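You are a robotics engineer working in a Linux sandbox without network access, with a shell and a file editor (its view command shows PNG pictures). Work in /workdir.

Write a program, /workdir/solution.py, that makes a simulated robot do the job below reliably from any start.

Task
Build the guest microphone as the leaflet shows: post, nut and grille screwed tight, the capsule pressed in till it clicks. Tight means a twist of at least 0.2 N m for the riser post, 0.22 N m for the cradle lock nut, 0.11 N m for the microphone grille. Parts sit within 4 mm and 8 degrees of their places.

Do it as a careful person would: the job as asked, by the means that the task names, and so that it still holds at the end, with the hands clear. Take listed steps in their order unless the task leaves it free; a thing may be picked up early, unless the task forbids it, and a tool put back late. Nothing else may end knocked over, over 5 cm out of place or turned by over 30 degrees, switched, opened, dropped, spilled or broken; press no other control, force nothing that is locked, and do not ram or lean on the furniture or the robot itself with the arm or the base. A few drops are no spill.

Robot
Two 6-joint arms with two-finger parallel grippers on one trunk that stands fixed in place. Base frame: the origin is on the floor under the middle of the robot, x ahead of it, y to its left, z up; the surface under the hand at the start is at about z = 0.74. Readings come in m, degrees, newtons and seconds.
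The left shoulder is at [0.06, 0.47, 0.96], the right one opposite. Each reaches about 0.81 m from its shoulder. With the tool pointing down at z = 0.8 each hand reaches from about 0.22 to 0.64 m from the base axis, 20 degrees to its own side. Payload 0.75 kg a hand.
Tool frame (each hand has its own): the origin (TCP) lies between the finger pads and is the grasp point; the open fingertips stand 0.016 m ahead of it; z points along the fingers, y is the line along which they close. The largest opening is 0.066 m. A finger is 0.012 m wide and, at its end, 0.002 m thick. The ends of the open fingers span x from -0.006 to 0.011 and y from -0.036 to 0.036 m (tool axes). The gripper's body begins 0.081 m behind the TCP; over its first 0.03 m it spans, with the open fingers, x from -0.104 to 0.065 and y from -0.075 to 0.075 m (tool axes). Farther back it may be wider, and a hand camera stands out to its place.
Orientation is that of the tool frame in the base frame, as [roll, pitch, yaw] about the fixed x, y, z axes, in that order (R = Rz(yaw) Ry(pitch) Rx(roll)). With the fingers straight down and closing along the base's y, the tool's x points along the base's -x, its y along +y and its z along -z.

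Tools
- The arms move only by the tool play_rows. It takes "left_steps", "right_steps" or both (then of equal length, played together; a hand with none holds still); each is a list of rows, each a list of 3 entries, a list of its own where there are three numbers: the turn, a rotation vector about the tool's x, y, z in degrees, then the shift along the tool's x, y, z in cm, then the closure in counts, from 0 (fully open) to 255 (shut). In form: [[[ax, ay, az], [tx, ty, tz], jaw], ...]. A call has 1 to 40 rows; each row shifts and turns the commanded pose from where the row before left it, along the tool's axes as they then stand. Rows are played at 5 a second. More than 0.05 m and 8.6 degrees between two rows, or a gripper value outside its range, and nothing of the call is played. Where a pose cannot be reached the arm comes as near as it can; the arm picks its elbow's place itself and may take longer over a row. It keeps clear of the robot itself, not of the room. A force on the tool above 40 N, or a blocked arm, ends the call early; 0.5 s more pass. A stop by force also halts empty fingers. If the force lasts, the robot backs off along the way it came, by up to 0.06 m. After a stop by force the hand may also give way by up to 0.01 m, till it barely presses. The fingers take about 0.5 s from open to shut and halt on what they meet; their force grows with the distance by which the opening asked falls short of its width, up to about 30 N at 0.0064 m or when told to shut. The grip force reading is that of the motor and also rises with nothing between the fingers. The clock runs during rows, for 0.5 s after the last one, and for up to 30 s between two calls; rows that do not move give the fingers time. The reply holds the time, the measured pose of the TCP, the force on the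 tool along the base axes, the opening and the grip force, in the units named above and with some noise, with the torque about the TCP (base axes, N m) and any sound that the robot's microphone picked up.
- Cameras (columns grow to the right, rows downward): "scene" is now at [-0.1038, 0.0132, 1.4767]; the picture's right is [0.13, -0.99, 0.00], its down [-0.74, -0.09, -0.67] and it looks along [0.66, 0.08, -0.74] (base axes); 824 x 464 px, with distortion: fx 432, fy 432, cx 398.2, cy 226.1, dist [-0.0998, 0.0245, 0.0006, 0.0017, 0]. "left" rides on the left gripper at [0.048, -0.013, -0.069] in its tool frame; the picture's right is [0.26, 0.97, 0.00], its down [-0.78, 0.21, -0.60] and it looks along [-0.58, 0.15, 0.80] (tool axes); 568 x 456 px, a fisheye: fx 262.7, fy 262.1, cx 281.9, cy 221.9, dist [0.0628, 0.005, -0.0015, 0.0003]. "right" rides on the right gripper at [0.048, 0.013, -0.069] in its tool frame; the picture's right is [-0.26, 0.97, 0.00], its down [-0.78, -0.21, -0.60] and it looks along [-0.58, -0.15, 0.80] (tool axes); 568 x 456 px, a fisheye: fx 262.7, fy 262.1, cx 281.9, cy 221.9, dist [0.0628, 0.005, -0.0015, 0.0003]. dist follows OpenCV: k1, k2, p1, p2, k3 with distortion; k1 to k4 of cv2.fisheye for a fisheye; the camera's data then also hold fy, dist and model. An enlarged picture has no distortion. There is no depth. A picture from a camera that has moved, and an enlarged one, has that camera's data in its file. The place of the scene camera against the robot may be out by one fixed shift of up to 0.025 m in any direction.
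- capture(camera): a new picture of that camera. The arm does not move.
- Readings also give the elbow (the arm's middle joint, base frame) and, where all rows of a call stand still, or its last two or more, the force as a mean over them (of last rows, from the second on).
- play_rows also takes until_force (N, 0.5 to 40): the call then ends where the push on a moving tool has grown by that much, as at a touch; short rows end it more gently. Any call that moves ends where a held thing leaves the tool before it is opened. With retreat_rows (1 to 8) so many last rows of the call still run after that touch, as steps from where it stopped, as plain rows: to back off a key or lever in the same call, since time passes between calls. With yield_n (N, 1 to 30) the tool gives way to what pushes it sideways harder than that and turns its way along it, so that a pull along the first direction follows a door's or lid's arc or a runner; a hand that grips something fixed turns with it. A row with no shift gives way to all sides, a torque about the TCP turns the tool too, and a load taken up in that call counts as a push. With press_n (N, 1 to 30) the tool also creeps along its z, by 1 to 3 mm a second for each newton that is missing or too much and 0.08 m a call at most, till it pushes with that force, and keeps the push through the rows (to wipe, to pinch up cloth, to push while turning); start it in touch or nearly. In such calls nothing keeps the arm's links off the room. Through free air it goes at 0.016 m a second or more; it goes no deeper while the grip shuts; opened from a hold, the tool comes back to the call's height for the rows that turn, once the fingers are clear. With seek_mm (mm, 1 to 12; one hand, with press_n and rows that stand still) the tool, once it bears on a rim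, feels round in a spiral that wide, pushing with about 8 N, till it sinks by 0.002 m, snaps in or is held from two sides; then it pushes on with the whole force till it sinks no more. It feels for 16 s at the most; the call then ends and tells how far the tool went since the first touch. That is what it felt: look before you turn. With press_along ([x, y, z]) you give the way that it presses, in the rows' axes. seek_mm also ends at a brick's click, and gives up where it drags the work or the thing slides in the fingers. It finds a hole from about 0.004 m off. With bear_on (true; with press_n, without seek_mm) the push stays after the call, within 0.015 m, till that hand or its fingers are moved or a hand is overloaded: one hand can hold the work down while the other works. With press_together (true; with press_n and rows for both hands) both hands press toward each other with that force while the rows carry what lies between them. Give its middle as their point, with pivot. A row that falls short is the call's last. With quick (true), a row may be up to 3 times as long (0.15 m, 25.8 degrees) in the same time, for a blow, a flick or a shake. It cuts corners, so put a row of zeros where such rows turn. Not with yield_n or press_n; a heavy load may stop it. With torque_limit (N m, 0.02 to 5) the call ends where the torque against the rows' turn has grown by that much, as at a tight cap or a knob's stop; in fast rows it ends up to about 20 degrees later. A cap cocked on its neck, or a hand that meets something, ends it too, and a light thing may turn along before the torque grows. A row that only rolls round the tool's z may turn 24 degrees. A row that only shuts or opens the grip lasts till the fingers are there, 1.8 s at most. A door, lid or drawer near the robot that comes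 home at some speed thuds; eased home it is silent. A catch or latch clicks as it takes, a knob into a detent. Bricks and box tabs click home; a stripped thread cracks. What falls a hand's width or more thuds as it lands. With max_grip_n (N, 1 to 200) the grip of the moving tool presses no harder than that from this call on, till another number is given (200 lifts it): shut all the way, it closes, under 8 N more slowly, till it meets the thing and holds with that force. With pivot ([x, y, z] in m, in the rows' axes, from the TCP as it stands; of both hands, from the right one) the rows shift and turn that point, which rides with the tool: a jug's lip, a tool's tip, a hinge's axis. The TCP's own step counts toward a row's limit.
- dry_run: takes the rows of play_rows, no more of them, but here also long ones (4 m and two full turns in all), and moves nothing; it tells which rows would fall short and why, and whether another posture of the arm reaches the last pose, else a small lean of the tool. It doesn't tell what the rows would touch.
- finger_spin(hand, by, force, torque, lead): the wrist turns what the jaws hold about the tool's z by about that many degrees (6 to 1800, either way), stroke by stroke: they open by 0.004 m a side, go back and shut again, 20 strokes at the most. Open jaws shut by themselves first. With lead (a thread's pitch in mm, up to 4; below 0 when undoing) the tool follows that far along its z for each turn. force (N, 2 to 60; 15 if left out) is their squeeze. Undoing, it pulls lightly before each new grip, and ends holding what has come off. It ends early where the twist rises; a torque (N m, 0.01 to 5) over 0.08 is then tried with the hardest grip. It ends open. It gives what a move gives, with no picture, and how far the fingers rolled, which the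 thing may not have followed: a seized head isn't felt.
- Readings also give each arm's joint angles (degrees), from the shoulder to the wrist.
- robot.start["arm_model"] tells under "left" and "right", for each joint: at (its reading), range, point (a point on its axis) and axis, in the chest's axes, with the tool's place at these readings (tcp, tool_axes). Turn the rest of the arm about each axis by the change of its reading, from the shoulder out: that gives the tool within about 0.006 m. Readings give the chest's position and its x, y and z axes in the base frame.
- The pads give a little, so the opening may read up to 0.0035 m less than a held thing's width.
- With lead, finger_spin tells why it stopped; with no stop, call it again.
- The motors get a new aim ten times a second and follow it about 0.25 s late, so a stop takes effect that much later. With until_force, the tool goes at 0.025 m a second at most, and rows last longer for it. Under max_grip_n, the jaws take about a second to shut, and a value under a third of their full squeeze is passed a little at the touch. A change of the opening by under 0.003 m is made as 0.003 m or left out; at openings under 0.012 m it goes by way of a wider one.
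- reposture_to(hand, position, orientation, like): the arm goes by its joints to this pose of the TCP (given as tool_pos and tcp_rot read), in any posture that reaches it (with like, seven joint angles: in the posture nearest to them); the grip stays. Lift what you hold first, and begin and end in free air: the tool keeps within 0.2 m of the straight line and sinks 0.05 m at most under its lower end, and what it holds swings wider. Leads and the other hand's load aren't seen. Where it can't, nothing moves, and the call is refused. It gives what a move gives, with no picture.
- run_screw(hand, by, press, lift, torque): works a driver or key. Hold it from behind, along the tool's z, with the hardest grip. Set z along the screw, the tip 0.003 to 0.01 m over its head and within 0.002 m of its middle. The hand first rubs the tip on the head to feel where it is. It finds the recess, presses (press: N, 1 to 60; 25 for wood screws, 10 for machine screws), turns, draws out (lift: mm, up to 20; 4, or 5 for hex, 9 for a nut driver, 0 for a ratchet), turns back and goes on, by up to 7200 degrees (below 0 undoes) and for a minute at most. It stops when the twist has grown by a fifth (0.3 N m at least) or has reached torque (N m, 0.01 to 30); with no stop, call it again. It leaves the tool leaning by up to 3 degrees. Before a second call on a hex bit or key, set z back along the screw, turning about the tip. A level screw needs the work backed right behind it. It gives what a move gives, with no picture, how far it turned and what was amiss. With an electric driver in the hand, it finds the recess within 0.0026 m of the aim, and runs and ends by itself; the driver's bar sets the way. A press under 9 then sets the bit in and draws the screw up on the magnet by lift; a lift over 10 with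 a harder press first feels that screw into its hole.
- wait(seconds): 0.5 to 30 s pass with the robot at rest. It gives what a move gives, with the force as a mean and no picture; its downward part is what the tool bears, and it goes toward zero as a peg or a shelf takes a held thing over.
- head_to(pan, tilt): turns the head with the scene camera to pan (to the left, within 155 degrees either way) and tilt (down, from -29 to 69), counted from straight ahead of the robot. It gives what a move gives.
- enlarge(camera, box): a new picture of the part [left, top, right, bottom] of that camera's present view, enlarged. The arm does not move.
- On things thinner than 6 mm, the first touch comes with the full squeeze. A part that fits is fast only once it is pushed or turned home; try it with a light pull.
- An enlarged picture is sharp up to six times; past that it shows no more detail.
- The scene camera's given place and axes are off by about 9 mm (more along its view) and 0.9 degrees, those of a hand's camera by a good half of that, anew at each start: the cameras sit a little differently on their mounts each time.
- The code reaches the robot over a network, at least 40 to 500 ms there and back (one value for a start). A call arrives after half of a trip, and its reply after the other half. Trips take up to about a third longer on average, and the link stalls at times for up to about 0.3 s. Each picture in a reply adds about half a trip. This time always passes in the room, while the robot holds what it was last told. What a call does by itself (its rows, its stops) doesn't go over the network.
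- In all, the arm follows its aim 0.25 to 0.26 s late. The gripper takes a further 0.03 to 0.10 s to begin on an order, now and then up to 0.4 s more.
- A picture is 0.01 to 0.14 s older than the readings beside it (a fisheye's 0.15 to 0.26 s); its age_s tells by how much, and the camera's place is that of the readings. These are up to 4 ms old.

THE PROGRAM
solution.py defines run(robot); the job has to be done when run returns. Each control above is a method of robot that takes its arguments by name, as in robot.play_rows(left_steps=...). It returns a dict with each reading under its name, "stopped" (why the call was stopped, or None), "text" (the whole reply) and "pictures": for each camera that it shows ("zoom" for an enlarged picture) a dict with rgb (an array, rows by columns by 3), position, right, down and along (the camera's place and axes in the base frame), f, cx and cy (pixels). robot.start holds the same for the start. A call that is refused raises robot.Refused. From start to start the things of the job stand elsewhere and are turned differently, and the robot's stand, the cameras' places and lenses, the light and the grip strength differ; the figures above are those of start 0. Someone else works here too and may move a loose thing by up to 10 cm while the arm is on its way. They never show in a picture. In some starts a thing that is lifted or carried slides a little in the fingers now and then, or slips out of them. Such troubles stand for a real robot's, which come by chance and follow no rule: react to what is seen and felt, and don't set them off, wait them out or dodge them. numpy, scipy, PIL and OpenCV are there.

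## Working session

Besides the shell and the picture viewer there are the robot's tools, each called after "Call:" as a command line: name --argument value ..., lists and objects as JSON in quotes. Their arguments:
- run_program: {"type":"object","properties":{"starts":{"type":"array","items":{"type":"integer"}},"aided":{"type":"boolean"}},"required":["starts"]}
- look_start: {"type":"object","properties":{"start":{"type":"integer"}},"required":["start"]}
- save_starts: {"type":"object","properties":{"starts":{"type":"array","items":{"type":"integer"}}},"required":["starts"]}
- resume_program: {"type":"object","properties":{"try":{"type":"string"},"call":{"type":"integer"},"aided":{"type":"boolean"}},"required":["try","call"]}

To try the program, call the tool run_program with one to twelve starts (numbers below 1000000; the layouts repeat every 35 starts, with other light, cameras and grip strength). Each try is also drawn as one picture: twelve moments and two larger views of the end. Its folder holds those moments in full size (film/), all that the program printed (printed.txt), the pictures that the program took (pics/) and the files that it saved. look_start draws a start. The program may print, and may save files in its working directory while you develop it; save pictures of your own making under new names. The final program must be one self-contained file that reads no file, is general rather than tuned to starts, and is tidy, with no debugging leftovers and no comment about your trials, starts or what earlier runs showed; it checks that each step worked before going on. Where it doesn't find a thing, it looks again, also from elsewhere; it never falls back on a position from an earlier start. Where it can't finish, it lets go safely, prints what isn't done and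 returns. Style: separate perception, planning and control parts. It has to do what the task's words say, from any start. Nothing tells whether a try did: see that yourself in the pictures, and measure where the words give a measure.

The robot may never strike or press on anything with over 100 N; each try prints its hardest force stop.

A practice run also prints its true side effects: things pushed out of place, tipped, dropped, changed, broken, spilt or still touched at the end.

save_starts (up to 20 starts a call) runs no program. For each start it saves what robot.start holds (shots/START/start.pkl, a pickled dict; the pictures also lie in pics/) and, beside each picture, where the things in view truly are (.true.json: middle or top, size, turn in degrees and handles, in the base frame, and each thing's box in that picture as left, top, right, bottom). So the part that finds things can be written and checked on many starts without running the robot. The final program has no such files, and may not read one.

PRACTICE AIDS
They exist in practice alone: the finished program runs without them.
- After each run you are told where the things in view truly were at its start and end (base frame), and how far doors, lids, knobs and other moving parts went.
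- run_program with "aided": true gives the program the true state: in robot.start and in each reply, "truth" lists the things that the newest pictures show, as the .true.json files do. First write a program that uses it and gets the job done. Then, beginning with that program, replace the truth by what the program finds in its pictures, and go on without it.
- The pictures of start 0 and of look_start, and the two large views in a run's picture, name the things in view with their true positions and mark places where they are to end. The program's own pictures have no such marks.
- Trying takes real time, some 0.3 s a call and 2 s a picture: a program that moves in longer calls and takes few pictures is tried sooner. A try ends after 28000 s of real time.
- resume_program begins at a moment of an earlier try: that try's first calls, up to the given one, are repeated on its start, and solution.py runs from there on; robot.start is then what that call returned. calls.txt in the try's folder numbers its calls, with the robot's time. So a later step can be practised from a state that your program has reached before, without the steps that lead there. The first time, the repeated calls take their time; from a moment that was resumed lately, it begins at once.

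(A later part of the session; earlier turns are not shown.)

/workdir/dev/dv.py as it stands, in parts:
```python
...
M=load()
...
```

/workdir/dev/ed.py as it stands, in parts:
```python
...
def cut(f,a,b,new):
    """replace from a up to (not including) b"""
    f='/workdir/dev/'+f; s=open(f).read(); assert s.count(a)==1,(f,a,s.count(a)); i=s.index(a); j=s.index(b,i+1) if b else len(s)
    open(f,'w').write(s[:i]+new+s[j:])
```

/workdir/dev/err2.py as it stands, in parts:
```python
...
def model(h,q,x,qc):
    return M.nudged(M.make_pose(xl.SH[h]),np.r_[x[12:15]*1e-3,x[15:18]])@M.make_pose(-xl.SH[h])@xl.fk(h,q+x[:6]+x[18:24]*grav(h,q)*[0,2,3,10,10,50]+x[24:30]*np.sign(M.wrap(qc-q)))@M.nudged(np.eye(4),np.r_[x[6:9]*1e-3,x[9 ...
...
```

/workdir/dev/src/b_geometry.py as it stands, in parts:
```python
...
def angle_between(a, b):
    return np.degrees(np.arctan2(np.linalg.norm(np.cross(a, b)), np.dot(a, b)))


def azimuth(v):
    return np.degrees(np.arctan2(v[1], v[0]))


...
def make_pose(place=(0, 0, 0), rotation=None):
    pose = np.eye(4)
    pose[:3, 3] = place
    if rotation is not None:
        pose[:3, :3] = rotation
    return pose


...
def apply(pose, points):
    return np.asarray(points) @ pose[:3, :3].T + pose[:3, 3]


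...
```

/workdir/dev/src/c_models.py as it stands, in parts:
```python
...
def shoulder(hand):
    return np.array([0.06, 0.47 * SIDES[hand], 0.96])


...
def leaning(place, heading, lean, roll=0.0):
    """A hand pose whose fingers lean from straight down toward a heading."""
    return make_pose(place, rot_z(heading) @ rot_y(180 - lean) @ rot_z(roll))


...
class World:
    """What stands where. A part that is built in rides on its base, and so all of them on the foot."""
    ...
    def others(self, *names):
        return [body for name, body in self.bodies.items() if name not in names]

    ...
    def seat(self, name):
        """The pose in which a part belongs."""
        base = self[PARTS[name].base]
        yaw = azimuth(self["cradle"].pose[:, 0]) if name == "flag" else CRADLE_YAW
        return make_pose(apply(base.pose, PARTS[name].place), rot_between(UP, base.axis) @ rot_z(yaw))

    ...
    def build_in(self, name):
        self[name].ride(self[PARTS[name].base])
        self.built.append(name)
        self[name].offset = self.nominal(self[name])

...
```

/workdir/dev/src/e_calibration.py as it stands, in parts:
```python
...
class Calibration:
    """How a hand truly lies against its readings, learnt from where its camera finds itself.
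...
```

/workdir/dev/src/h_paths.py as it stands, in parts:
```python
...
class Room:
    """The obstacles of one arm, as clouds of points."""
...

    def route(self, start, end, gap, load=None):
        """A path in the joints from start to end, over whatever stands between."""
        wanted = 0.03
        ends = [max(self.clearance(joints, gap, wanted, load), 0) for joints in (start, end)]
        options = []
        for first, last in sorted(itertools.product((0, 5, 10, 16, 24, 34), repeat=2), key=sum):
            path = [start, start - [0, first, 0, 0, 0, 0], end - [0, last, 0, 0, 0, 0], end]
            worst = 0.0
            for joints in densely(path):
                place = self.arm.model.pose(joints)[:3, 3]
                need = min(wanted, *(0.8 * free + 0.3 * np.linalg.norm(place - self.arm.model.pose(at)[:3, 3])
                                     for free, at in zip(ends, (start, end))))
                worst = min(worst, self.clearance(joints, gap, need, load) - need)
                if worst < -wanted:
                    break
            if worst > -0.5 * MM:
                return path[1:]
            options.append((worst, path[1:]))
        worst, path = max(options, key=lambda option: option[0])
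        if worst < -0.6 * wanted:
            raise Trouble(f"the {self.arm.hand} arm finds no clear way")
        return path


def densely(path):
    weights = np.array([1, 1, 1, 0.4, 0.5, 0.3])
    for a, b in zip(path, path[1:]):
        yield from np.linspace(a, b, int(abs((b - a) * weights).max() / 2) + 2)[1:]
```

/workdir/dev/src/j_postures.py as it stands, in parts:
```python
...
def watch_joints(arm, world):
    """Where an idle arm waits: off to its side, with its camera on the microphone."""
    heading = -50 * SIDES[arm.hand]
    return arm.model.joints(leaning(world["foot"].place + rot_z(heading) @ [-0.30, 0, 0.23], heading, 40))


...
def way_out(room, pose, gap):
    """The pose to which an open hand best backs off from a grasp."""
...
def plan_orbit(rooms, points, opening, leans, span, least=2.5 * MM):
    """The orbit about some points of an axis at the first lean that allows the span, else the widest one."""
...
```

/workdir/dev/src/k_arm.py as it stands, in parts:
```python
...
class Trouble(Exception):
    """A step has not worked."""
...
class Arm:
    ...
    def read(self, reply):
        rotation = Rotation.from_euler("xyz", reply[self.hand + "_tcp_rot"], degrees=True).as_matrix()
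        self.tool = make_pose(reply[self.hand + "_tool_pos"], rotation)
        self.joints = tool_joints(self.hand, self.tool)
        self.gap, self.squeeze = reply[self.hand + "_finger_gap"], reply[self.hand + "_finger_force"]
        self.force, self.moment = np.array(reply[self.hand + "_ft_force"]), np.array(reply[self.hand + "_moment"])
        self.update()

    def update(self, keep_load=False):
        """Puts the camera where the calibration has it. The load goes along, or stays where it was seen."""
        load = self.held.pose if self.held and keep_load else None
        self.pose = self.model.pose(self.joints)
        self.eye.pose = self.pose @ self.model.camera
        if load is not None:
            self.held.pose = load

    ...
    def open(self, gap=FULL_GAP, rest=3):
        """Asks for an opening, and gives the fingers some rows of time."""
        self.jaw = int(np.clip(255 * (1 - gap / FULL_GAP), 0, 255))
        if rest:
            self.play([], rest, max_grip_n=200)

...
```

```bash
cd /workdir; cat dev/src/k_arm.py dev/src/l_skills.py
```

```text
# =============================================================================
# Control: one arm
# =============================================================================

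FIRM, TIGHT, LIGHT = 34, 28, 9


class Trouble(Exception):
    """A step has not worked."""


class Slip(Trouble):
    """What a hand held has left it."""


class Link:
    """Passes calls on to the robot, and the readings of each reply to both arms."""

    def __init__(self, robot):
        self.robot, self.sounds = robot, []
        self.arms = {hand: Arm(self, hand, robot.start) for hand in SIDES}

    def call(self, control, **arguments):
        reply = getattr(self.robot, control)(**arguments)
        self.sounds += [line for line in reply["text"].splitlines() if line.startswith("heard")]
        for arm in self.arms.values():
            if arm.hand + "_tool_pos" in reply:
                arm.read(reply)
        return reply

    def heard(self, sound):
        return any(sound in line for line in self.sounds)


class Arm:
    """Moves a hand to true poses, against the friction and the sag of its joints.

    A joint comes to rest short of its aim by a slowly changing bias, plus its
    play on the side that it last came from.
    """

    PLAY = np.array([0.08, 0.6, 0.18, 0.08, 0.1, 0.08])
    STIFFNESS = np.array([43, 280, 227, 10.4, 37, 10.4])
    MOST_BIAS = np.array([2, 2, 2, 8, 4, 8.0])
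    REVERSAL = np.array([0.05, 0.12, 0.08, 0.2, 0.12, 0.2])

    def __init__(self, link, hand, start):
        self.link, self.hand, self.model = link, hand, Calibration(hand)
        self.eye = Body(hand + " camera", None, np.eye(4))
        self.jaw, self.held = 0, None
        self.read(start)
        self.aim, self.bias, self.side = self.joints.copy(), np.zeros(6), np.zeros(6)

    def read(self, reply):
        rotation = Rotation.from_euler("xyz", reply[self.hand + "_tcp_rot"], degrees=True).as_matrix()
        self.tool = make_pose(reply[self.hand + "_tool_pos"], rotation)
        self.joints = tool_joints(self.hand, self.tool)
        self.gap, self.squeeze = reply[self.hand + "_finger_gap"], reply[self.hand + "_finger_force"]
        self.force, self.moment = np.array(reply[self.hand + "_ft_force"]), np.array(reply[self.hand + "_moment"])
        self.update()

    def update(self, keep_load=False):
        """Puts the camera where the calibration has it. The load goes along, or stays where it was seen."""
        load = self.held.pose if self.held and keep_load else None
        self.pose = self.model.pose(self.joints)
        self.eye.pose = self.pose @ self.model.camera
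        if load is not None:
            self.held.pose = load

    @property
    def in_hand(self):
        return self.model.camera @ self.held.offset

    def twist(self, point):
        """The clockwise torque that the hand exerts about the vertical through a point."""
        whole = (self.moment + np.cross(self.pose[:3, 3] - point, self.force))[2]
        return (whole + self.moment @ self.pose[:3, 2] / min(self.pose[2, 2], -0.5)) / 2

    def play(self, aims, rest=1, **options):
        """Plays one row for each aim of the joints, then some rows at rest."""
        aims = [*aims, *[aims[-1] if len(aims) else self.aim] * rest]
        rows, last = [], self.aim
        for aim in aims:
            count = int(np.ceil(self.stride(last, aim) / 1.1 + 1e-6))
            for share in np.arange(count):
                before, after = (last + (aim - last) * (share + k) / count for k in (0, 1))
                step = inverse(tool_pose(self.hand, before)) @ tool_pose(self.hand, after)
                rows.append(([vec_of(step[:3, :3]).tolist(), (100 * step[:3, 3]).tolist(), self.jaw], after))
            last = aim
        for first in range(0, len(rows), 40):
            steps, reached = zip(*rows[first:first + 40])
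            reply = self.link.call("play_rows", **{self.hand + "_steps": list(steps)}, **options)
            self.aim = reached[-1]
            if reply["stopped"] or "out of reach" in reply["text"]:
                self.aim = self.joints.copy()
                if "left the tool" in reply["text"]:
                    if self.held:
                        raise Slip(f"the {self.held.name} left the {self.hand} hand")
                    nearest = np.argmin([abs(aim - self.joints).sum() for aim in aims])
                    return self.play(aims[nearest + 1:] or aims[-1:], 0, **options)
                if reply["stopped"] or self.stride(self.joints, aims[-1]) > 0.5:
                    raise Trouble(f"the {self.hand} arm was stopped: {reply['stopped'] or 'out of reach'}")
                return

    def stride(self, before, after):
        """The size of a step of the joints, in rows at full speed."""
        twist = twist_between(tool_pose(self.hand, before), tool_pose(self.hand, after))
        return max(np.linalg.norm(twist[:3]) / 0.04, np.linalg.norm(twist[3:]) / 7.5, abs(after - before).max() / 12)

    def follow(self, path, speed=1.0, learn=1.0, pause=0, rest=1, push=0.0, **options):
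        """Goes along a path of joint angles, easing in and out, after a pause of some rows.

        learn is the share of the miss at the end that is put down to bias. push
        is added to the aims, for pressing on something.
        """
        path = np.array([self.joints, *path])
        path = np.vstack([np.linspace(a, b, int(abs(b - a).max() / 5) + 2)[:-1] for a, b in zip(path, path[1:])]
                         + [path[-1]])
        along = np.cumsum([0] + [self.stride(a, b) + 1e-9 for a, b in zip(path, path[1:])])
        count = int(np.ceil(along[-1] / speed + 1))
        ramp = np.minimum(np.minimum(np.arange(count), np.arange(count)[::-1]) + 1, 2.5)
        marks = np.cumsum(ramp) / ramp.sum() * along[-1]
        aims, last = [self.aim] * pause, self.joints
        for joints in np.array([np.interp(marks, along, column) for column in path.T]).T:
            self.side = np.clip(self.side + (joints - last) / self.REVERSAL, -1, 1)
            aims.append(np.clip(joints + self.bias + self.PLAY * self.side + push, JOINT_LOW - 2, JOINT_HIGH + 2))
            last = joints
        self.play(aims, rest, **options)
        self.bias = np.clip(self.bias + learn * (path[-1] - self.joints), -self.MOST_BIAS, self.MOST_BIAS)

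    def relax(self):
        """Takes any push off what the hand touches."""
        self.follow([self.joints], learn=0)

    def effort(self, force, torque=(0, 0, 0), point=None):
        """By how much the aims must lead the joints for the hand to exert a force at a point, and a torque."""
        pose = self.pose
        point = pose[:3, 3] if point is None else point
        twists = np.array([twist_between(pose, self.model.pose(self.joints + step)) for step in 0.01 * np.eye(6)])
        turns = twists[:, 3:] / 0.01
        shifts = np.degrees(twists[:, :3] / 0.01) + np.cross(turns, point - pose[:3, 3])
        return np.degrees((shifts @ force + turns @ torque) / self.STIFFNESS)

    def line(self, start, end):
        """The joint angles along a straight move of the hand."""
        twist = twist_between(start, end)
        count = int(max(np.linalg.norm(twist[:3]) / 0.01, np.linalg.norm(twist[3:]) / 3)) + 1
        return [self.model.joints(nudged(start, twist * (k + 1) / count)) for k in range(count)]

    def glide(self, pose, speed=0.4, **options):
        self.follow(self.line(self.pose, pose), speed, **options)

    def miss(self, pose, point=(0, 0, 0)):
        """How far a point of the hand lies off from where the pose has it: sideways, and in height."""
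        off = apply(self.pose, point) - apply(pose, point)
        return np.hypot(off[0], off[1]), off[2]

    def settle(self, pose, sideways=0.5 * MM, height=1.0 * MM, point=(0, 0, 0), tries=8):
        """Corrects the hand till it stands at the pose. Tells whether it does."""
        for _ in range(tries):
            off, above = self.miss(pose, point)
            if off < sideways and abs(above) < height:
                return True
            self.glide(pose, learn=0.6)
        return False

    def lower(self, pose, start, end, step, point):
        """Goes down in steps between two heights above a pose, till it is held up. Returns the height reached."""
        for height in np.linspace(start, end, int(np.ceil((start - end) / step - 0.01)) + 1)[1:]:
            self.glide(shifted(pose, height * UP), 0.3, learn=0)
            if self.miss(pose, point)[1] - height > 6 * MM:
                break
        return self.miss(pose, point)[1]

    def open(self, gap=FULL_GAP, rest=3):
        """Asks for an opening, and gives the fingers some rows of time."""
        self.jaw = int(np.clip(255 * (1 - gap / FULL_GAP), 0, 255))
        if rest:
            self.play([], rest, max_grip_n=200)

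    def shut(self, force=FIRM):
        self.jaw = 255
        self.play([], 5, max_grip_n=force)

    @property
    def opening(self):
        """The widest that the fingers are or will be."""
        return max(self.gap, FULL_GAP * (1 - self.jaw / 255))

    def take(self, body):
        """Notes that a part is now between the fingers."""
        self.held = body
        body.ride(self.eye)

    def drop(self):
        body, self.held = self.held, None
        if body:
            body.ride(None)

    def bodies(self, joints=None):
        """The hand and the forearm, as they stand or at other joint angles."""
        forearm, pose = self.model.links(self.joints if joints is None else joints)
        carrier = self.eye if joints is None else None
        pose = pose if carrier is None else self.eye.pose @ inverse(self.model.camera)
        return [*finger_bodies(pose, self.gap, carrier), Body("palm", PALMS[self.hand], pose, carrier),
                Body("forearm", FOREARM, forearm)]


# =============================================================================
# Control: looking about, and moving parts
# =============================================================================

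class Mover:
    """Finds parts and moves them with either arm, while the other one watches."""

    def __init__(self, robot):
        self.link = Link(robot)
        self.arms, self.sight = self.link.arms, Sight(self.link)

    @property
    def world(self):
        return self.sight.world

    def missing(self):
        return [name for name in TINTS if name not in self.world]

    def other(self, arm):
        return next(each for each in self.arms.values() if each is not arm)

    def room(self, arm, *left_out, watched=False):
        """An arm's obstacles, with the other arm as it stands or as it will stand when it watches."""
        other = self.other(arm)
        things = [body for body in self.world.others(*left_out) if body is not arm.held]
        return Room(self.world, arm, things + other.bodies(watch_joints(other, self.world) if watched else None))

    def rooms(self, *left_out):
        return {hand: self.room(arm, *left_out, watched=True) for hand, arm in self.arms.items()}

    def travel(self, arm, joints):
        if abs(arm.joints - joints).max() > 3:
            load = Body("load", arm.held.shape, arm.in_hand) if arm.held else None
            arm.follow(self.room(arm).route(arm.joints, joints, arm.opening, load), rest=2)
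        else:
            arm.follow([joints], learn=0.7, rest=2)

    def stand_by(self, arm):
        joints = watch_joints(arm, self.world)
        if abs(arm.joints - joints).max() > 4:
            arm.open(rest=0)
            self.travel(arm, joints)
            self.sight.locate(arm)

    def approach(self, arm, pose, opening, *left_out):
        """Brings the open hand to the pose from which it slides straight in to a grasp."""
        arm.open(opening, rest=0)
        self.travel(arm, arm.model.joints(way_out(self.room(arm, *left_out), pose, opening)))

    def let_go(self, arm, opening):
        arm.relax()
        arm.open(opening)
        arm.drop()
        arm.glide(way_out(self.room(arm), arm.pose, opening), rest=2, learn=0.5)

    def prepare(self):
        """Finds the board and what lies on it, and how the hands and their cameras truly stand."""
        for arm in self.arms.values():
            arm.follow([park_joints(arm)])
        self.link.call("head_to", pan=0, tilt=50)
        self.link.call("wait", seconds=0.5)
        views = self.sight.find_board()
        for level in (SURE, LIKELY):
            self.sight.survey(self.missing(), views, level)
        views = []
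        for arm in self.arms.values():
            for index, joints in enumerate(vantages(arm)):
                self.travel(arm, joints)
                if index == 0 and self.sight.find_camera(arm) < LIKELY:
                    raise Trouble(f"the {arm.hand} camera does not make out the fingers")
                views.append(self.sight.locate(arm))
            if len(arm.model.sightings) < 4:
                raise Trouble(f"the {arm.hand} camera does not make out the board")
            self.travel(arm, park_joints(arm))
        self.sight.survey(self.missing(), list(filter(None, views)), SURE)

    def find(self, name):
        """Looks for a thing from where the hands are, then from the head, then from all over the board."""
        self.world.forget(name)
        for views in self.lookouts():
            self.sight.survey([name], views, LIKELY if views[0].mount is self.sight.overview.mount else 0.56)
            if name in self.world:
                return
        raise Trouble(f"the {name} is not found")

    def lookouts(self):
        views = list(filter(None, map(self.sight.locate, self.arms.values())))
        if views:
            yield views
        for arm in self.arms.values():
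            self.travel(arm, park_joints(arm))
        yield self.sight.halves()
        for arm in self.arms.values():
            arm.open(rest=0)
            for joints in vantages(arm):
                if self.room(arm).clearance(joints, FULL_GAP) > 0.02:
                    self.travel(arm, joints)
                    yield from ([view] for view in [self.sight.locate(arm)] if view)
            self.travel(arm, park_joints(arm))

    def lift_for(self, name):
        """How far a part has to be lifted to be clear of all else."""
        if PARTS[name].base in self.world and self.world.misfit(name)[0] < 0.02:
            return max(PARTS[name].clear - self.world.misfit(name)[1] + 0.012, 0.02)
        return HOVER

    def move(self, name, goal):
        """Takes a part to its seat, or, if no one grasp serves for that, a step nearer to it."""
        rooms = self.rooms(name)
        start = Stand(self.rooms(), name, self.world[name].pose, self.lift_for(name))
        seat = Stand(rooms, name, goal(), PARTS[name].clear + 0.012, final=True)
        grasps = plan_move(start, [seat], side_stands(self.world, rooms, name))
        if grasps is None:
            raise Trouble(f"no grasp of the {name} is free")
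        taken, placed = grasps
        arm = taken.arm
        if self.grasp(taken):
            arm.glide(shifted(arm.pose, start.rise * UP), learn=0.5)
            try:
                self.insert(placed, goal) if placed.stand.final else self.set_down(placed)
            except Slip:
                raise
            except Trouble:
                self.set_down(taken, exactly=False)
                self.let_go(arm, taken.opening)
                raise
            self.let_go(arm, placed.opening)
            elsewhere = [self.world[name].pose]
            if placed.stand.final:
                self.world[name].pose = self.world.on_seat(name, PARTS[name].stop)
            self.check(arm, name, elsewhere)

    def check(self, arm, name, elsewhere=()):
        """Measures a part anew. It counts as lost if it is not seen about where it should be."""
        body = self.world[name]
        flat = body.middle[2] < FOOT_Z + 0.04 and not self.world.over_foot(body.middle) and \
            abs(self.world.outside(body.middle)) > body.shape.radius
        if flat and apply(body.pose, body.shape.corners)[:, 2].min() < BOARD_Z + 4 * MM:
            rest_on_ground(self.world, body, body.middle + UP)
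            best = self.sight.examine(arm, body, spread([3, 3, 0.3], [2, 2, 4]), spread([9, 9, 0.3], [2, 2, 8]), False)
        else:
            best = self.sight.examine(arm, body, spread(2, 3), spread([4, 4, 6], 9), elsewhere=elsewhere)
        if best < 0.42:
            self.world.forget(name)
            raise Trouble(f"the {name} is not where it was thought to be")

    def grasp(self, grasp):
        """Closes a hand on a part. Tells whether it has, or has found the part too far off for this grasp."""
        arm, grip, body = grasp.arm, grasp.grip, self.world[grasp.stand.name]
        self.stand_by(self.other(arm))
        arm.open(grasp.opening, rest=0)
        planned = grasp.stand.pose @ grasp.pose
        self.travel(arm, arm.model.joints(shifted(planned, grasp.stand.rise * UP)))
        self.check(arm, body.name)
        pose = body.pose @ grasp.pose
        off = twist_between(planned, pose)
        if np.linalg.norm(off[:3]) > 0.015 or np.linalg.norm(off[3:]) > 12 or not reachable(arm, pose, 0.012) or \
                self.room(arm).clearance(arm.model.joints(pose), grasp.opening, MM) < 0:
            return False
        arm.glide(shifted(pose, max(grasp.stand.rise - 0.01, 0.015) * UP), learn=0.8)
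        arm.glide(shifted(pose, 6 * MM * UP), learn=0.6)
        arm.glide(shifted(pose, 1.5 * MM * UP), learn=0.4)
        if not arm.settle(shifted(pose, 0.4 * MM * UP), 1.2 * MM, 1.2 * MM, GRIP_POINT, 4) and \
                max(np.abs(arm.miss(pose, GRIP_POINT))) > 3 * MM:
            raise Trouble(f"the fingers do not get round the {body.name}")
        if grip.pinch:
            arm.open(grip.width - grip.pinch, 4)
        else:
            arm.shut()
            if not -4.5 * MM < arm.gap - grip.width < 2.5 * MM:
                raise Trouble(f"the fingers have not closed on the {body.name}")
        across = (apply(body.pose, apply(grasp.pose, GRIP_POINT)) - apply(arm.pose, GRIP_POINT)) @ arm.pose[:3, 1]
        body.pose = shifted(body.pose, -across * arm.pose[:3, 1])
        arm.take(body)
        return True

    def check_load(self, arm):
        """Measures how a part lies in the hand."""
        body, frame = arm.held, arm.pose @ make_pose(GRIP_POINT)
        near, wide = (spread_about(frame, body.place, deviation)
                      for deviation in (spread([2, 0.7, 2], [1.5, 3, 1.5]), spread([4, 0.7, 4], [2, 9, 2])))
        if self.sight.examine(arm, body, near, wide) < 0.5:
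            raise Trouble(f"the {body.name} is not seen in the hand")

    def reach_over(self, placed, goal, height):
        """Brings the load to a height over a goal, and returns the hand pose that sets it on the goal."""
        arm = placed.arm
        for _ in range(2):
            before = aligned(arm, goal() @ placed.pose, goal())
            self.travel(arm, arm.model.joints(shifted(before, (height + 0.024) * UP)))
            arm.glide(shifted(before, (height + 9 * MM) * UP), learn=0.7, rest=2)
            self.check_load(arm)
            pose = aligned(arm, goal() @ placed.pose, goal())
            joints = arm.model.joints(pose)
            if joint_margin(joints) < -2 or self.room(arm).clearance(joints, arm.gap, MM) < -2 * MM:
                raise Trouble(f"the {arm.held.name} has shifted too far in the hand")
            if np.linalg.norm(twist_between(before, pose)[:3]) < 6 * MM:
                break
        return pose

    def set_down(self, placed, exactly=True):
        """Sets the load down at a stand: as the stand has it, or else as it lies in the hand."""
        arm = placed.arm
        if exactly:
            pose = self.reach_over(placed, lambda: placed.stand.pose, 0.01)
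        else:
            pose = placed.stand.pose @ placed.pose
            lows = [apply(part, arm.held.shape.corners)[:, 2].min() for part in (placed.stand.pose, pose @ arm.in_hand)]
            pose = shifted(pose, max(lows[0] - lows[1], 0) * UP)
            self.travel(arm, arm.model.joints(shifted(pose, placed.stand.rise * UP)))
        arm.settle(shifted(pose, 7 * MM * UP), 1.5 * MM, 2 * MM, GRIP_POINT, 3)
        arm.lower(pose, 6 * MM, -2 * MM, 2.7 * MM, GRIP_POINT)

    def insert(self, placed, goal):
        """Lowers the load to its seat, or to the thread or the catch that holds it up."""
        arm, name = placed.arm, placed.stand.name
        part = PARTS[name]
        for _ in range(3):
            pose = self.reach_over(placed, goal, part.clear)
            point = arm.in_hand[:3, 3]
            if part.guide < part.clear:
                arm.settle(shifted(pose, (part.clear + 3 * MM) * UP), MM, 1.5 * MM, point, 4)
            if part.slides:
                arm.settle(shifted(pose, (part.guide + 2 * MM) * UP), 0.6 * MM, 1.2 * MM, point, 12)
                return
            for _ in range(3):
                top, inside = part.guide + 2.5 * MM, part.guide - 7.5 * MM
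                arm.settle(shifted(pose, top * UP), 0.5 * MM, 1.3 * MM, point)
                if arm.lower(pose, top, inside, 2.5 * MM, point) < part.guide - 3.5 * MM:
                    if arm.lower(pose, inside, min(part.stop, inside), 6 * MM, point) < part.stop + 6 * MM:
                        arm.lower(pose, part.stop, part.stop - 3 * MM, 3 * MM, point)
                    return
                arm.glide(shifted(pose, (top + 3 * MM) * UP), learn=0)
            arm.glide(shifted(pose, (part.clear + 8 * MM) * UP), learn=0)
        raise Trouble(f"the {name} does not go in")
```

```bash
cd /workdir; cat dev/src/m_fitter.py dev/src/n_job.py; cat dev/log dev/see dev/ed.py; W=200 dev/log | tail -40
```

```text
# =============================================================================
# Control: screwing, swivelling and pressing
# =============================================================================

class Fitter(Mover):
    """Works on parts that already stand on the microphone."""

    def on_axis(self, name, height):
        return apply(self.world.seat(name), height * UP)

    def height(self, name):
        return self.world.misfit(name)[1]

    def measure(self, arm, name):
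        """Measures a part that stands on its thread."""
        if self.sight.examine(arm, self.world[name], spread([0.5, 0.5, 1.5], [1, 1, 0.01]), spread([1, 1, 3], 2)) < 0.4:
            self.check(arm, name)
        if not self.world.engaged(name):
            raise Trouble(f"the {name} does not stand straight on its thread")

    def take_orbit(self, name, grip, leans, span):
        """Brings a hand round a threaded part, at the start of the orbit on which it best turns it."""
        points = [self.on_axis(name, grip.heights[0] + above) for above in (self.height(name), 0)]
        opening = grip.width + 10 * MM
        orbit = plan_orbit(self.rooms(name).values(), points, opening, leans, span)
        arm, pose = orbit.arm, orbit.pose(points[0], orbit.first)
        self.stand_by(self.other(arm))
        self.approach(arm, pose, opening)
        self.measure(arm, name)
        pose = orbit.pose(self.on_axis(name, grip.heights[0] + self.height(name)), orbit.first)
        arm.glide(shifted(pose, 2 * MM * UP), learn=0.7)
        return orbit

    def run_down(self, name, rest):
        """Turns a part down its thread with long, light strokes, till it stands rest above its seat."""
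        grip = GRIPS[name][0]
        if self.height(name) < rest + 0.3 * MM:
            return
        orbit = self.take_orbit(name, grip, (35, 40, 30, 45, 50, 55, 60), 100)
        arm, opening, idle = orbit.arm, grip.width + 10 * MM, 0
        gain = PITCH * orbit.span / 360
        while self.height(name) > rest + 0.5 * gain:
            before = self.height(name)
            strokes = int(np.clip((before - rest) / gain, 1, 5))
            for stroke in range(strokes):
                point = self.on_axis(name, grip.heights[0] + before - stroke * gain)
                arm.settle(orbit.pose(point, orbit.first), 1.2 * MM, 1.5 * MM, GRIP_POINT, 3)
                arm.shut(LIGHT)
                arm.follow(orbit.arc(point, orbit.first, orbit.last), 0.8, learn=0, push=arm.effort(-2 * UP))
                arm.open(opening)
                arm.follow(orbit.arc(point, orbit.last, orbit.first), learn=0.7, rest=2)
            self.measure(arm, name)
            idle = idle + strokes if before - self.height(name) < 0.3 * strokes * gain else 0
            if idle > 9 or idle > 1 and self.height(name) < rest + MM:
                break
        self.let_go(arm, opening)
        if self.height(name) > rest + MM:
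            raise Trouble(f"the {name} does not go down its thread")

    def tighten(self, name):
        """Turns a part on in small steps with a firm grip, till the jaws ride up off its flats."""
        grip = TIGHT_GRIPS[name]
        leans = (65, 60, 55, 50, 45, 40) if name == "post" else (35, 40, 30, 45, 50, 55, 60)
        orbit = self.take_orbit(name, grip, leans, 50 if name == "post" else 70)
        for _ in range(14):
            point = self.on_axis(name, grip.heights[0])
            if self.tug(orbit, point, grip):
                self.let_go(orbit.arm, grip.width + 10 * MM)
                return
            orbit.arm.follow(orbit.arc(point, orbit.last, orbit.first), learn=0.7, rest=2)
            self.measure(orbit.arm, name)
        raise Trouble(f"the {name} does not come tight")

    def tug(self, orbit, point, grip):
        """One stroke in small steps. Tells whether the part has stood up to the twist that the flats pass on."""
        arm, least, twist = orbit.arm, None, 0.0
        headings = np.linspace(orbit.first, orbit.last, int(orbit.span / 6) + 1)
        for start, end in zip(headings, headings[1:]):
            if least is None:
                arm.settle(orbit.pose(point, start), 0.8 * MM, 1.2 * MM, GRIP_POINT, 3)
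                arm.shut(TIGHT)
                least, twist = arm.gap, 0.0
            arm.follow(orbit.arc(point, start, end), 0.5, learn=0, push=arm.effort(-5 * UP), rest=1)
            least, twist = min(least, arm.gap), max(twist, arm.twist(point))
            on_flats = least < grip.width + 0.1 * MM
            if on_flats and arm.gap > least + 0.6 * MM and twist > 0.25:
                return True
            if arm.gap > grip.width + 0.5 * MM:
                arm.open(grip.width + 10 * MM)
                least = None
        arm.open(grip.width + 10 * MM)
        return False

    def swivel(self, name, lead=0.0, within=2.0):
        """Turns a part about its axis till it faces the way it should, or lead short of that."""
        body = self.world[name]
        for _ in range(4):
            turn = lead - self.world.misfit(name)[3]
            if abs(turn) < within:
                return
            rooms = self.rooms(name)
            target = Stand(rooms, name, turned(body.pose, rot_z(np.clip(turn, -15, 15)), body.place), 0.02, final=True)
            grasps = cheapest_move(Stand(self.rooms(), name, body.pose, 0.02), target,
                                   grasp_kinds(SWIVEL_GRIPS[name], False))
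            if grasps is None:
                raise Trouble(f"no grasp to turn the {name} by is free")
            arm, grip = grasps[0].arm, grasps[0].grip
            self.stand_by(self.other(arm))
            self.approach(arm, body.pose @ grasps[0].pose, grasps[0].opening)
            self.check(arm, name)
            self.close_in(arm, body.pose @ grasps[0].pose)
            arm.shut(LIGHT)
            before, turn = arm.pose, np.clip(lead - self.world.misfit(name)[3], -15, 15)
            arm.glide(turned(before, rot_z(turn), body.place), 0.2, learn=0, rest=2)
            self.let_go(arm, grasps[0].opening)
            body.pose = turned(body.pose, rot_z(turn), body.place)
            self.check(arm, name)
        if abs(lead - self.world.misfit(name)[3]) > 5:
            raise Trouble(f"the {name} does not turn to its place")

    def close_in(self, arm, pose):
        """Slides the open hand in to a pose."""
        arm.glide(nudged(pose, 0.2 * twist_between(pose, arm.pose)), learn=0.7)
        arm.settle(pose, 0.8 * MM, 1.2 * MM, GRIP_POINT, 5)

    def press_home(self, name):
        """Presses a part down that has stuck on its way: where it stands highest, or else on both sides."""
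        body, (radius, top) = self.world[name], PARTS[name].rim
        for most in (7, 12, 18, 25):
            if self.world.seated(name):
                return
            cocked = self.world.misfit(name)[2] > 4
            spot = top * UP + cocked * radius * unit(body.pose[2, :3] * [1, 1, 0])
            self.press(name, spot, 0 if cocked else max(2 * radius - 2 * MM, 0), most)
        if not self.world.seated(name):
            raise Trouble(f"the {name} does not go down to its seat")

    def press(self, name, spot, gap, most):
        """Presses down about a spot of a part with the fingertips a gap apart, ever harder, till it clicks or at most (N)."""
        body = self.world[name]
        arm, pose = plan_press(self.rooms(name).values(), apply(body.pose, spot), gap)
        self.stand_by(self.other(arm))
        arm.open(gap, rest=0)
        self.travel(arm, arm.model.joints(shifted(pose, HOVER * UP)))
        self.check(arm, name)
        pose = shifted(pose, apply(body.pose, spot) - apply(pose, FINGERTIP))
        arm.glide(shifted(pose, 0.012 * UP), learn=0.7)
        arm.settle(shifted(pose, 4 * MM * UP), 0.8 * MM, 1.5 * MM, FINGERTIP, 5)
        self.link.sounds.clear()
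        correction = np.zeros(3)
        for force in (1, *np.arange(2, most + 0.1, 2.5)):
            aim = shifted(pose, correction + min(arm.miss(pose, FINGERTIP)[1], 0) * UP)
            arm.glide(aim, learn=0, push=arm.effort(-force * UP, point=apply(arm.pose, FINGERTIP)), rest=2)
            if self.link.heard("click"):
                break
            correction += 0.4 * (apply(pose, FINGERTIP) - apply(arm.pose, FINGERTIP)) * [1, 1, 0]
        arm.relax()
        arm.glide(shifted(pose, HOVER * UP), learn=0.5, rest=2)
        arm.open()
        before, body.pose = body.pose, self.world.on_seat(name)
        self.check(arm, name, [before])


# =============================================================================
# The job
# =============================================================================

class Job(Fitter):
    """Builds the parts in one after the other, and checks each before it goes on."""

    def build(self, name):
        for _ in range(4):
            try:
                for needed in ("foot", name):
                    if needed not in self.world:
                        self.find(needed)
                if self.world.engaged(name):
                    return self.finish(name)
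                self.move(name, lambda: self.world.seat(name))
            except Trouble as trouble:
                print(f"Trying again: {trouble}.")
                self.recover(name)
        raise Trouble(f"the {name} could not be built in")

    def finish(self, name):
        if name in TIGHT_GRIPS:
            self.run_down(name, 0.8 * MM)
            if name == "nut":
                self.swivel("cradle", 2.5)
            self.tighten(name)
        else:
            self.press_home(name)
        self.world.build_in(name)

    def recover(self, name):
        for arm in self.arms.values():
            if arm.held:
                arm.drop()
                self.world.forget(name)
            if self.room(arm).clearance(arm.joints, arm.gap) < 0.015:
                self.let_go(arm, min(arm.gap + 0.012, FULL_GAP))


def run(robot):
    job = Job(robot)
    job.prepare()
    for name in PARTS:
        job.build(name)
#!/bin/bash
# log [suffix] : print dbg of the last run
cd /workdir/runs; n=$(ls -d [0-9]* | tail -1 | cut -c1-3); for d in ${n}_start${1:-*}; do echo "=== $d"; cut -c1-${W:-240} $d/dbg.txt; done
#!/bin/bash
# see run-dir-prefix cols o001 o002 ... : stack overlays
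cd /workdir/runs/$1*; shift; python - "$@" <<'P'
import sys,glob,cv2,numpy as np
a=sys.argv[1:]; n=int(a[0]); l=[cv2.imread(glob.glob(('o%03d'%int(x) if x.isdigit() else x)+'*')[0]) for x in a[1:]]
for i,x in zip(l,a[1:]): cv2.putText(i,x,(5,22),0,.7,(255,255,0),2)
h=max(i.shape[0] for i in l); w=max(i.shape[1] for i in l)
l=[np.pad(i,((0,h-i.shape[0]),(0,w-i.shape[1]),(0,0))) for i in l]; l+=[l[0]*0]*(-len(l)%n)
g=np.vstack([np.hstack(l[i:i+n]) for i in range(0,len(l),n)]); f=min(1,1800/g.shape[1])
cv2.imwrite('/workdir/dev/v/a.png',cv2.resize(g,None,fx=f,fy=f,interpolation=cv2.INTER_AREA))
P
def sub(f,*pairs):
    f='/workdir/dev/'+f; s=open(f).read()
    for a,b in zip(pairs[::2],pairs[1::2]):
        assert s.count(a)==1,(f,a,s.count(a)); s=s.replace(a,b)
    open(f,'w').write(s)
def cut(f,a,b,new):
    """replace from a up to (not including) b"""
    f='/workdir/dev/'+f; s=open(f).read(); assert s.count(a)==1,(f,a,s.count(a)); i=s.index(a); j=s.index(b,i+1) if b else len(s)
    open(f,'w').write(s[:i]+new+s[j:])
 insert <right flag final=True lean 25 cam 0.4 h18.0 c0.5 [ 37  36  70  19  55 131]> [130 t1237]
   seek foot
   seek cradle
  examine o008 flag 0.89 err [ 1 -1  0] tilt 0/0 yaw -11 misfit s19.7 h59.9 t1.2 y0.1 eye ['r[0.1 0. ]', 'l[0.3 0. ]']
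  examine o009 flag 0.88 err [ 1 -1  0] tilt 2/2 yaw -11 misfit s1.6 h68.2 t0.7 y0.0 eye ['r[0.1 0. ]', 'l[0.2 0.1]']
  settle False [ 0.3  0.2 -0.4 -0.1  0.2 -0. ]
  lower 48.8..38.8 reached 40.6 side 0.2 F[0.  1.  0.8] flag:[-12 -56 180]y-11t1
  lower 38.8..0.0 reached 2.4 side 0.7 F[0.7 0.1 1.3] flag:[-11 -56 142]y-11t1
  lower 0.0..-3.0 reached -0.0 side 0.6 F[ 1.1 -0.6  3.4] flag:[-12 -56 140]y-11t1
 examine o010 flag 0.88 err [ 0 -1  0] tilt 1/2 yaw -11 misfit s0.5 h-0.2 t0.3 y-0.4 eye ['r[0.1 0. ]', 'l[0.3 0.1]']
barrel:[-12 -55 120]y-72t2 flag:[-11 -56 139]y-11t2
== checkpoint flag call 164 t 1279.0
move ring [164 t1279]
 plan_move <right ring final=False lean 15 cam 0.3 h10.5 c1.1 [ 10  25 120   3  48   9]> <right ring final=True lean 15 cam 0.3 h10.5 c1.3 [  46   40   56   -9   71 -136]>
  examine o011 ring 0.84 err [0 0 1] tilt 0/0 yaw -116  eye ['r[0.2 0. ]', 'l[0.8 0.1]']
 grasp True gap 38.6 sq 32.4
 insert <right ring final=True lean 15 cam 0.3 h10.5 c1.3 [  46   40   56   -9   71 -136]> [173 t1294]
  examine o012 ring 0.83 err [ 0 -1  0] tilt 1/1 yaw 70 misfit s5.9 h31.1 t1.5 y0.0 eye ['r[0.5 0. ]', 'l[0.6 0.1]']
  settle False [ 0.1 -0.2 -1.9 -0.1  0.1 -0.1]
  settle False [ 0.1 -0.9 -2.  -0.3 -0.  -0.2]
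  lower 16.8..6.8 reached 12.0 side 1.0 F[0.  1.2 0.9] ring:[-11 -56 173]y70t1
  lower 16.8..6.8 reached 8.1 side 0.3 F[-0.6 -1.4 -0.2] ring:[-11 -56 169]y70t1
  lower 6.8..0.0 reached 3.1 side 1.1 F[0.8 0.4 1.3] ring:[-11 -56 164]y70t1
  lower 0.0..-3.0 reached 0.2 side 1.3 F[0.7 0.8 4.7] ring:[-11 -56 161]y70t1
 examine o013 ring 0.89 err [0 0 0] tilt 2/2 yaw 70 misfit s0.9 h0.0 t0.3 y0.0 eye ['r[0.1 0. ]', 'l[0.5 0.1]']
barrel:[-11 -55 120]y-71t2 ring:[-10 -56 161]y70t2
== checkpoint ring call 211 t 1342.8
move capsule [211 t1343]
 plan_move <right capsule final=False lean 55 cam -0.8 h21.0 c1.3 [  35   43  104   98   42 -131]> <right capsule final=True lean 36 cam 0.6 h21.0 c0.9 [ 34  29  77  32  50 122]>
  !! Trouble the right arm finds no clear way
  File "/workdir/dev/src/l_skills.py", line 155, in grasp
    self.travel(arm, arm.model.joints(shifted(planned, grasp.stand.rise * UP)))
    ~~~~~~~~~~~^^^^^^^^^^^^^^^^^^^^^^^^^^^^^^^^^^^^^^^^^^^^^^^^^^^^^^^^^^^^^^^^
  File "/workdir/dev/src/l_skills.py", line 36, in travel
    arm.follow(self.room(arm).route(arm.joints, joints, arm.opening, load), rest=2)
               ~~~~~~~~~~~~~~~~~~~~^^^^^^^^^^^^^^^^^^^^^^^^^^^^^^^^^^^^^^^
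  File "/workdir/dev/src/h_paths.py", line 64, in route
    raise Trouble(f"the {self.arm.hand} arm finds no clear way")
M.Trouble: the right arm finds no clear way
```

```bash
cd /workdir/dev; export OPENBLAS_NUM_THREADS=1; python - <<'E'
from ed import *
cut('src/h_paths.py','    def route(self',None,'''    def route(self, start, end, gap, load=None):
        """The shortest path in the joints from start to end that keeps well clear, or as well as can be."""
        ends = [(self.arm.model.pose(joints)[:3, 3], self.clearance(joints, gap, 0.04, load)) for joints in (start, end)]

        def lack(joints):
            """The share of the allowance that is used up. Near the ends, less clearance is asked for."""
            place = self.arm.model.pose(joints)[:3, 3]
            need = min(0.03, *(min(0.8 * free, free) + 0.3 * np.linalg.norm(place - at) for at, free in ends))
            return (need - self.clearance(joints, gap, max(need, MM), load)) / (0.6 * max(need, 0) + 3 * MM)

        stops = [start, end, *detours(start, end)]
        queue, done = [(0.0, 0.0, (0,), True)], set()
        while queue:
            _, spent, path, checked = heapq.heappop(queue)
            here = stops[path[-1]]
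            if path[-1] in done:
                continue
            if not checked:
                worst = 0.0
                for joints in np.linspace(here, stops[path[-2]], int(joint_span(here, stops[path[-2]]) / 2.5) + 2)[:-1]:
                    worst = max(worst, lack(joints)) if worst < 1 else worst
                if worst < 1:
                    spent += 250 * max(worst - 0.1, 0)
                    heapq.heappush(queue, (spent + joint_span(here, end), spent, path, True))
            elif here is end:
                return [stops[k] for k in path[1:]]
            else:
                done.add(path[-1])
                for k, stop in enumerate(stops):
                    ahead = spent + joint_span(here, stop) + 2
                    heapq.heappush(queue, (ahead + joint_span(stop, end), ahead, (*path, k), False))
        raise Trouble(f"the {self.arm.hand} arm finds no clear way")


def joint_span(a, b):
    return np.linalg.norm((b - a) * [1, 1, 1, 0.4, 0.5, 0.3])


def detours(start, end):
    """Postures that a path may go by: its ends with the arm raised or drawn in, and blends of the two."""
    draw = np.random.default_rng(0).uniform
    blends = start + draw(size=(30, 6)) * (end - start) + draw([-20, -45, -15, 0, 0, 0], [20, -10, 30, 0, 0, 0], (30, 6))
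    raised = [joints + [0, -lift, bend, 0, 0, 0] for joints in (start, end)
              for lift, bend in ((5, 0), (10, 0), (18, 0), (30, 0), (0, -10), (12, 12), (30, 25))]
    return np.clip([*raised, *blends], JOINT_LOW, JOINT_HIGH)
''')
s=open('src/j_postures.py').read()
s+='''

def plan_hold(room, point, opening):
    """The poses, the best first, in which a hand takes hold of an upright stem from the side."""
    arm, options = room.arm, []
    for lean, turn, roll in itertools.product(range(60, 96, 5), range(-80, 81, 10), (0, 180)):
        pose = leaning(point, azimuth(point - shoulder(arm.hand)) + turn, lean, roll) @ make_pose(-GRIP_POINT)
        stops = [arm.model.joints(pose @ make_pose(-back * UP)) for back in (0, 0.02, 0.045)]
        margin = min(map(joint_margin, stops))
        if margin > 3 and abs(stops[-1] - stops[0]).max() < 50:
            clearance = min(room.clearance(joints, opening, 0.015) for joints in stops)
            if clearance > 2 * MM:
                options.append((6 / (margin + 2) + 6 * MM / clearance + abs(turn) / 100, pose))
    return [pose for _, pose in sorted(options, key=lambda option: option[0])]
'''
open('src/j_postures.py','w').write(s)
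E
cat > t_hold.py <<'E'
import time,numpy as np,dv
from dv import M
globals().update({k:v for k,v in M.__dict__.items() if not k.startswith('__')})
np.set_printoptions(precision=2,suppress=True,linewidth=200)
class A:
    def __init__(s,h):
        s.hand=h; s.model=Calibration(h); s.gap=.03; s.eye=None
    bodies=Arm.bodies
arms={h:A(h) for h in SIDES}
for bx in (.41,.465,.52):
  for by in (-.015,.035,.085):
    W=World(np.array([bx,by,.75])); W.put('foot',make_pose([bx+.04,by,.75]))
    for n in list(PARTS)[:-1]:
        W.put(n,W.seat(n)); W.build_in(n)
    t=time.time()
    for h,o in (('right','left'),):
      a,b=arms[h],arms[o]
      for z in (.008,.014):
        room=Room(W,a,W.others('barrel')+b.bodies(watch_joints(b,W)))
        pt=apply(W['barrel'].pose,[0,0,z]); P=plan_hold(room,pt,.04)
        if not P: print(bx,by,h,z,'none'); continue
        p=P[0]; j=a.model.joints(p)
        r2=Room(W,b,W.others('grille')+a.bodies(j)); 
        try: ob=plan_orbit([r2],[apply(W['grille'].pose,[0,0,.022+k]) for k in (.004,0)],.051,(35,40,45,50,55,60,65),80); ob=(ob.lean,round(ob.first),round(ob.last))
        except Trouble: ob=None
        try: rt=len(room.route(watch_joints(a,W),a.model.joints(way_out(room,p,.04)),.04))
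        except Trouble: rt=None
        print(bx,by,h,z,len(P),'lean',round(angle_between(p[:3,2],-UP)),'head',round(azimuth(p[:3,2])),'cam',p[2,0].round(1),j.round(),'clr',round(room.clearance(j,.04)*1e3,1),ob,rt,round(time.time()-t,1))
E
python t_hold.py
```

```text
0.41 -0.015 right 0.008 30 lean 85 head 86 cam -1.0 [  27.   51.   99.  116.   71. -153.] clr 5.9 (35, -14, -94) 3 0.9
0.41 -0.015 right 0.014 1 lean 90 head 86 cam -1.0 [  27.   53.   98.  118.   76. -155.] clr 3.0 (35, -14, -94) 3 1.8
0.41 0.035 right 0.008 29 lean 65 head 29 cam 0.9 [  58.   41.  103. -131.   36.  -30.] clr 4.0 (35, -12, -92) 3 1.9
0.41 0.035 right 0.014 3 lean 90 head 89 cam -1.0 [  32.   57.   89.  118.   72. -150.] clr 2.7 (35, -12, -92) 2 2.7
0.41 0.085 right 0.008 25 lean 85 head 82 cam -1.0 [  39.   56.   87.  128.   60. -151.] clr 6.0 (35, -9, -89) 3 0.8
0.41 0.085 right 0.014 1 lean 90 head 82 cam -1.0 [  39.   58.   86.  131.   65. -153.] clr 3.1 (35, -9, -89) 3 1.5
0.465 -0.015 right 0.008 44 lean 85 head 2 cam -1.0 [  59.   55.   89. -115.   67.  148.] clr 6.0 (45, -16, -86) 1 2.0
0.465 -0.015 right 0.014 3 lean 90 head 82 cam -1.0 [  25.   57.   88.  118.   72. -149.] clr 3.1 (50, -11, -91) 2 3.3
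0.465 0.035 right 0.008 45 lean 85 head 15 cam -1.0 [  58.   56.   87. -128.   60.  151.] clr 6.0 (35, -8, -88) 1 1.7
0.465 0.035 right 0.014 3 lean 90 head 15 cam -1.0 [  58.   58.   86. -131.   65.  154.] clr 3.1 (35, -8, -88) 2 3.2
0.465 0.085 right 0.008 42 lean 85 head 18 cam -1.0 [  60.   60.   76. -125.   55.  145.] clr 6.0 (35, -5, -85) 1 2.0
0.465 0.085 right 0.014 2 lean 90 head 18 cam -1.0 [  60.   62.   75. -129.   60.  148.] clr 3.1 (35, -5, -85) 1 3.5
0.52 -0.015 right 0.008 42 lean 85 head 9 cam -1.0 [  51.   57.   85. -128.   59.  150.] clr 5.7 (55, -22, -72) 2 0.7
0.52 -0.015 right 0.014 3 lean 90 head 9 cam -1.0 [  52.   58.   84. -131.   64.  153.] clr 2.7 (55, -22, -72) 2 1.4
0.52 0.035 right 0.008 40 lean 80 head 22 cam -1.0 [  50.   56.   82. -138.   45.  153.] clr 5.1 (50, -9, -84) 2 0.9
0.52 0.035 right 0.014 2 lean 90 head 12 cam -1.0 [  54.   63.   74. -129.   59.  148.] clr 2.7 (50, -4, -84) 2 1.6
0.52 0.085 right 0.008 28 lean 80 head 65 cam -1.0 [  37.   61.   71.  134.   40. -147.] clr 5.0 (35, -1, -81) 2 1.0
0.52 0.085 right 0.014 1 lean 90 head 25 cam -1.0 [  53.   65.   69. -143.   51.  154.] clr 2.7 (35, -1, -81) 2 1.9
```

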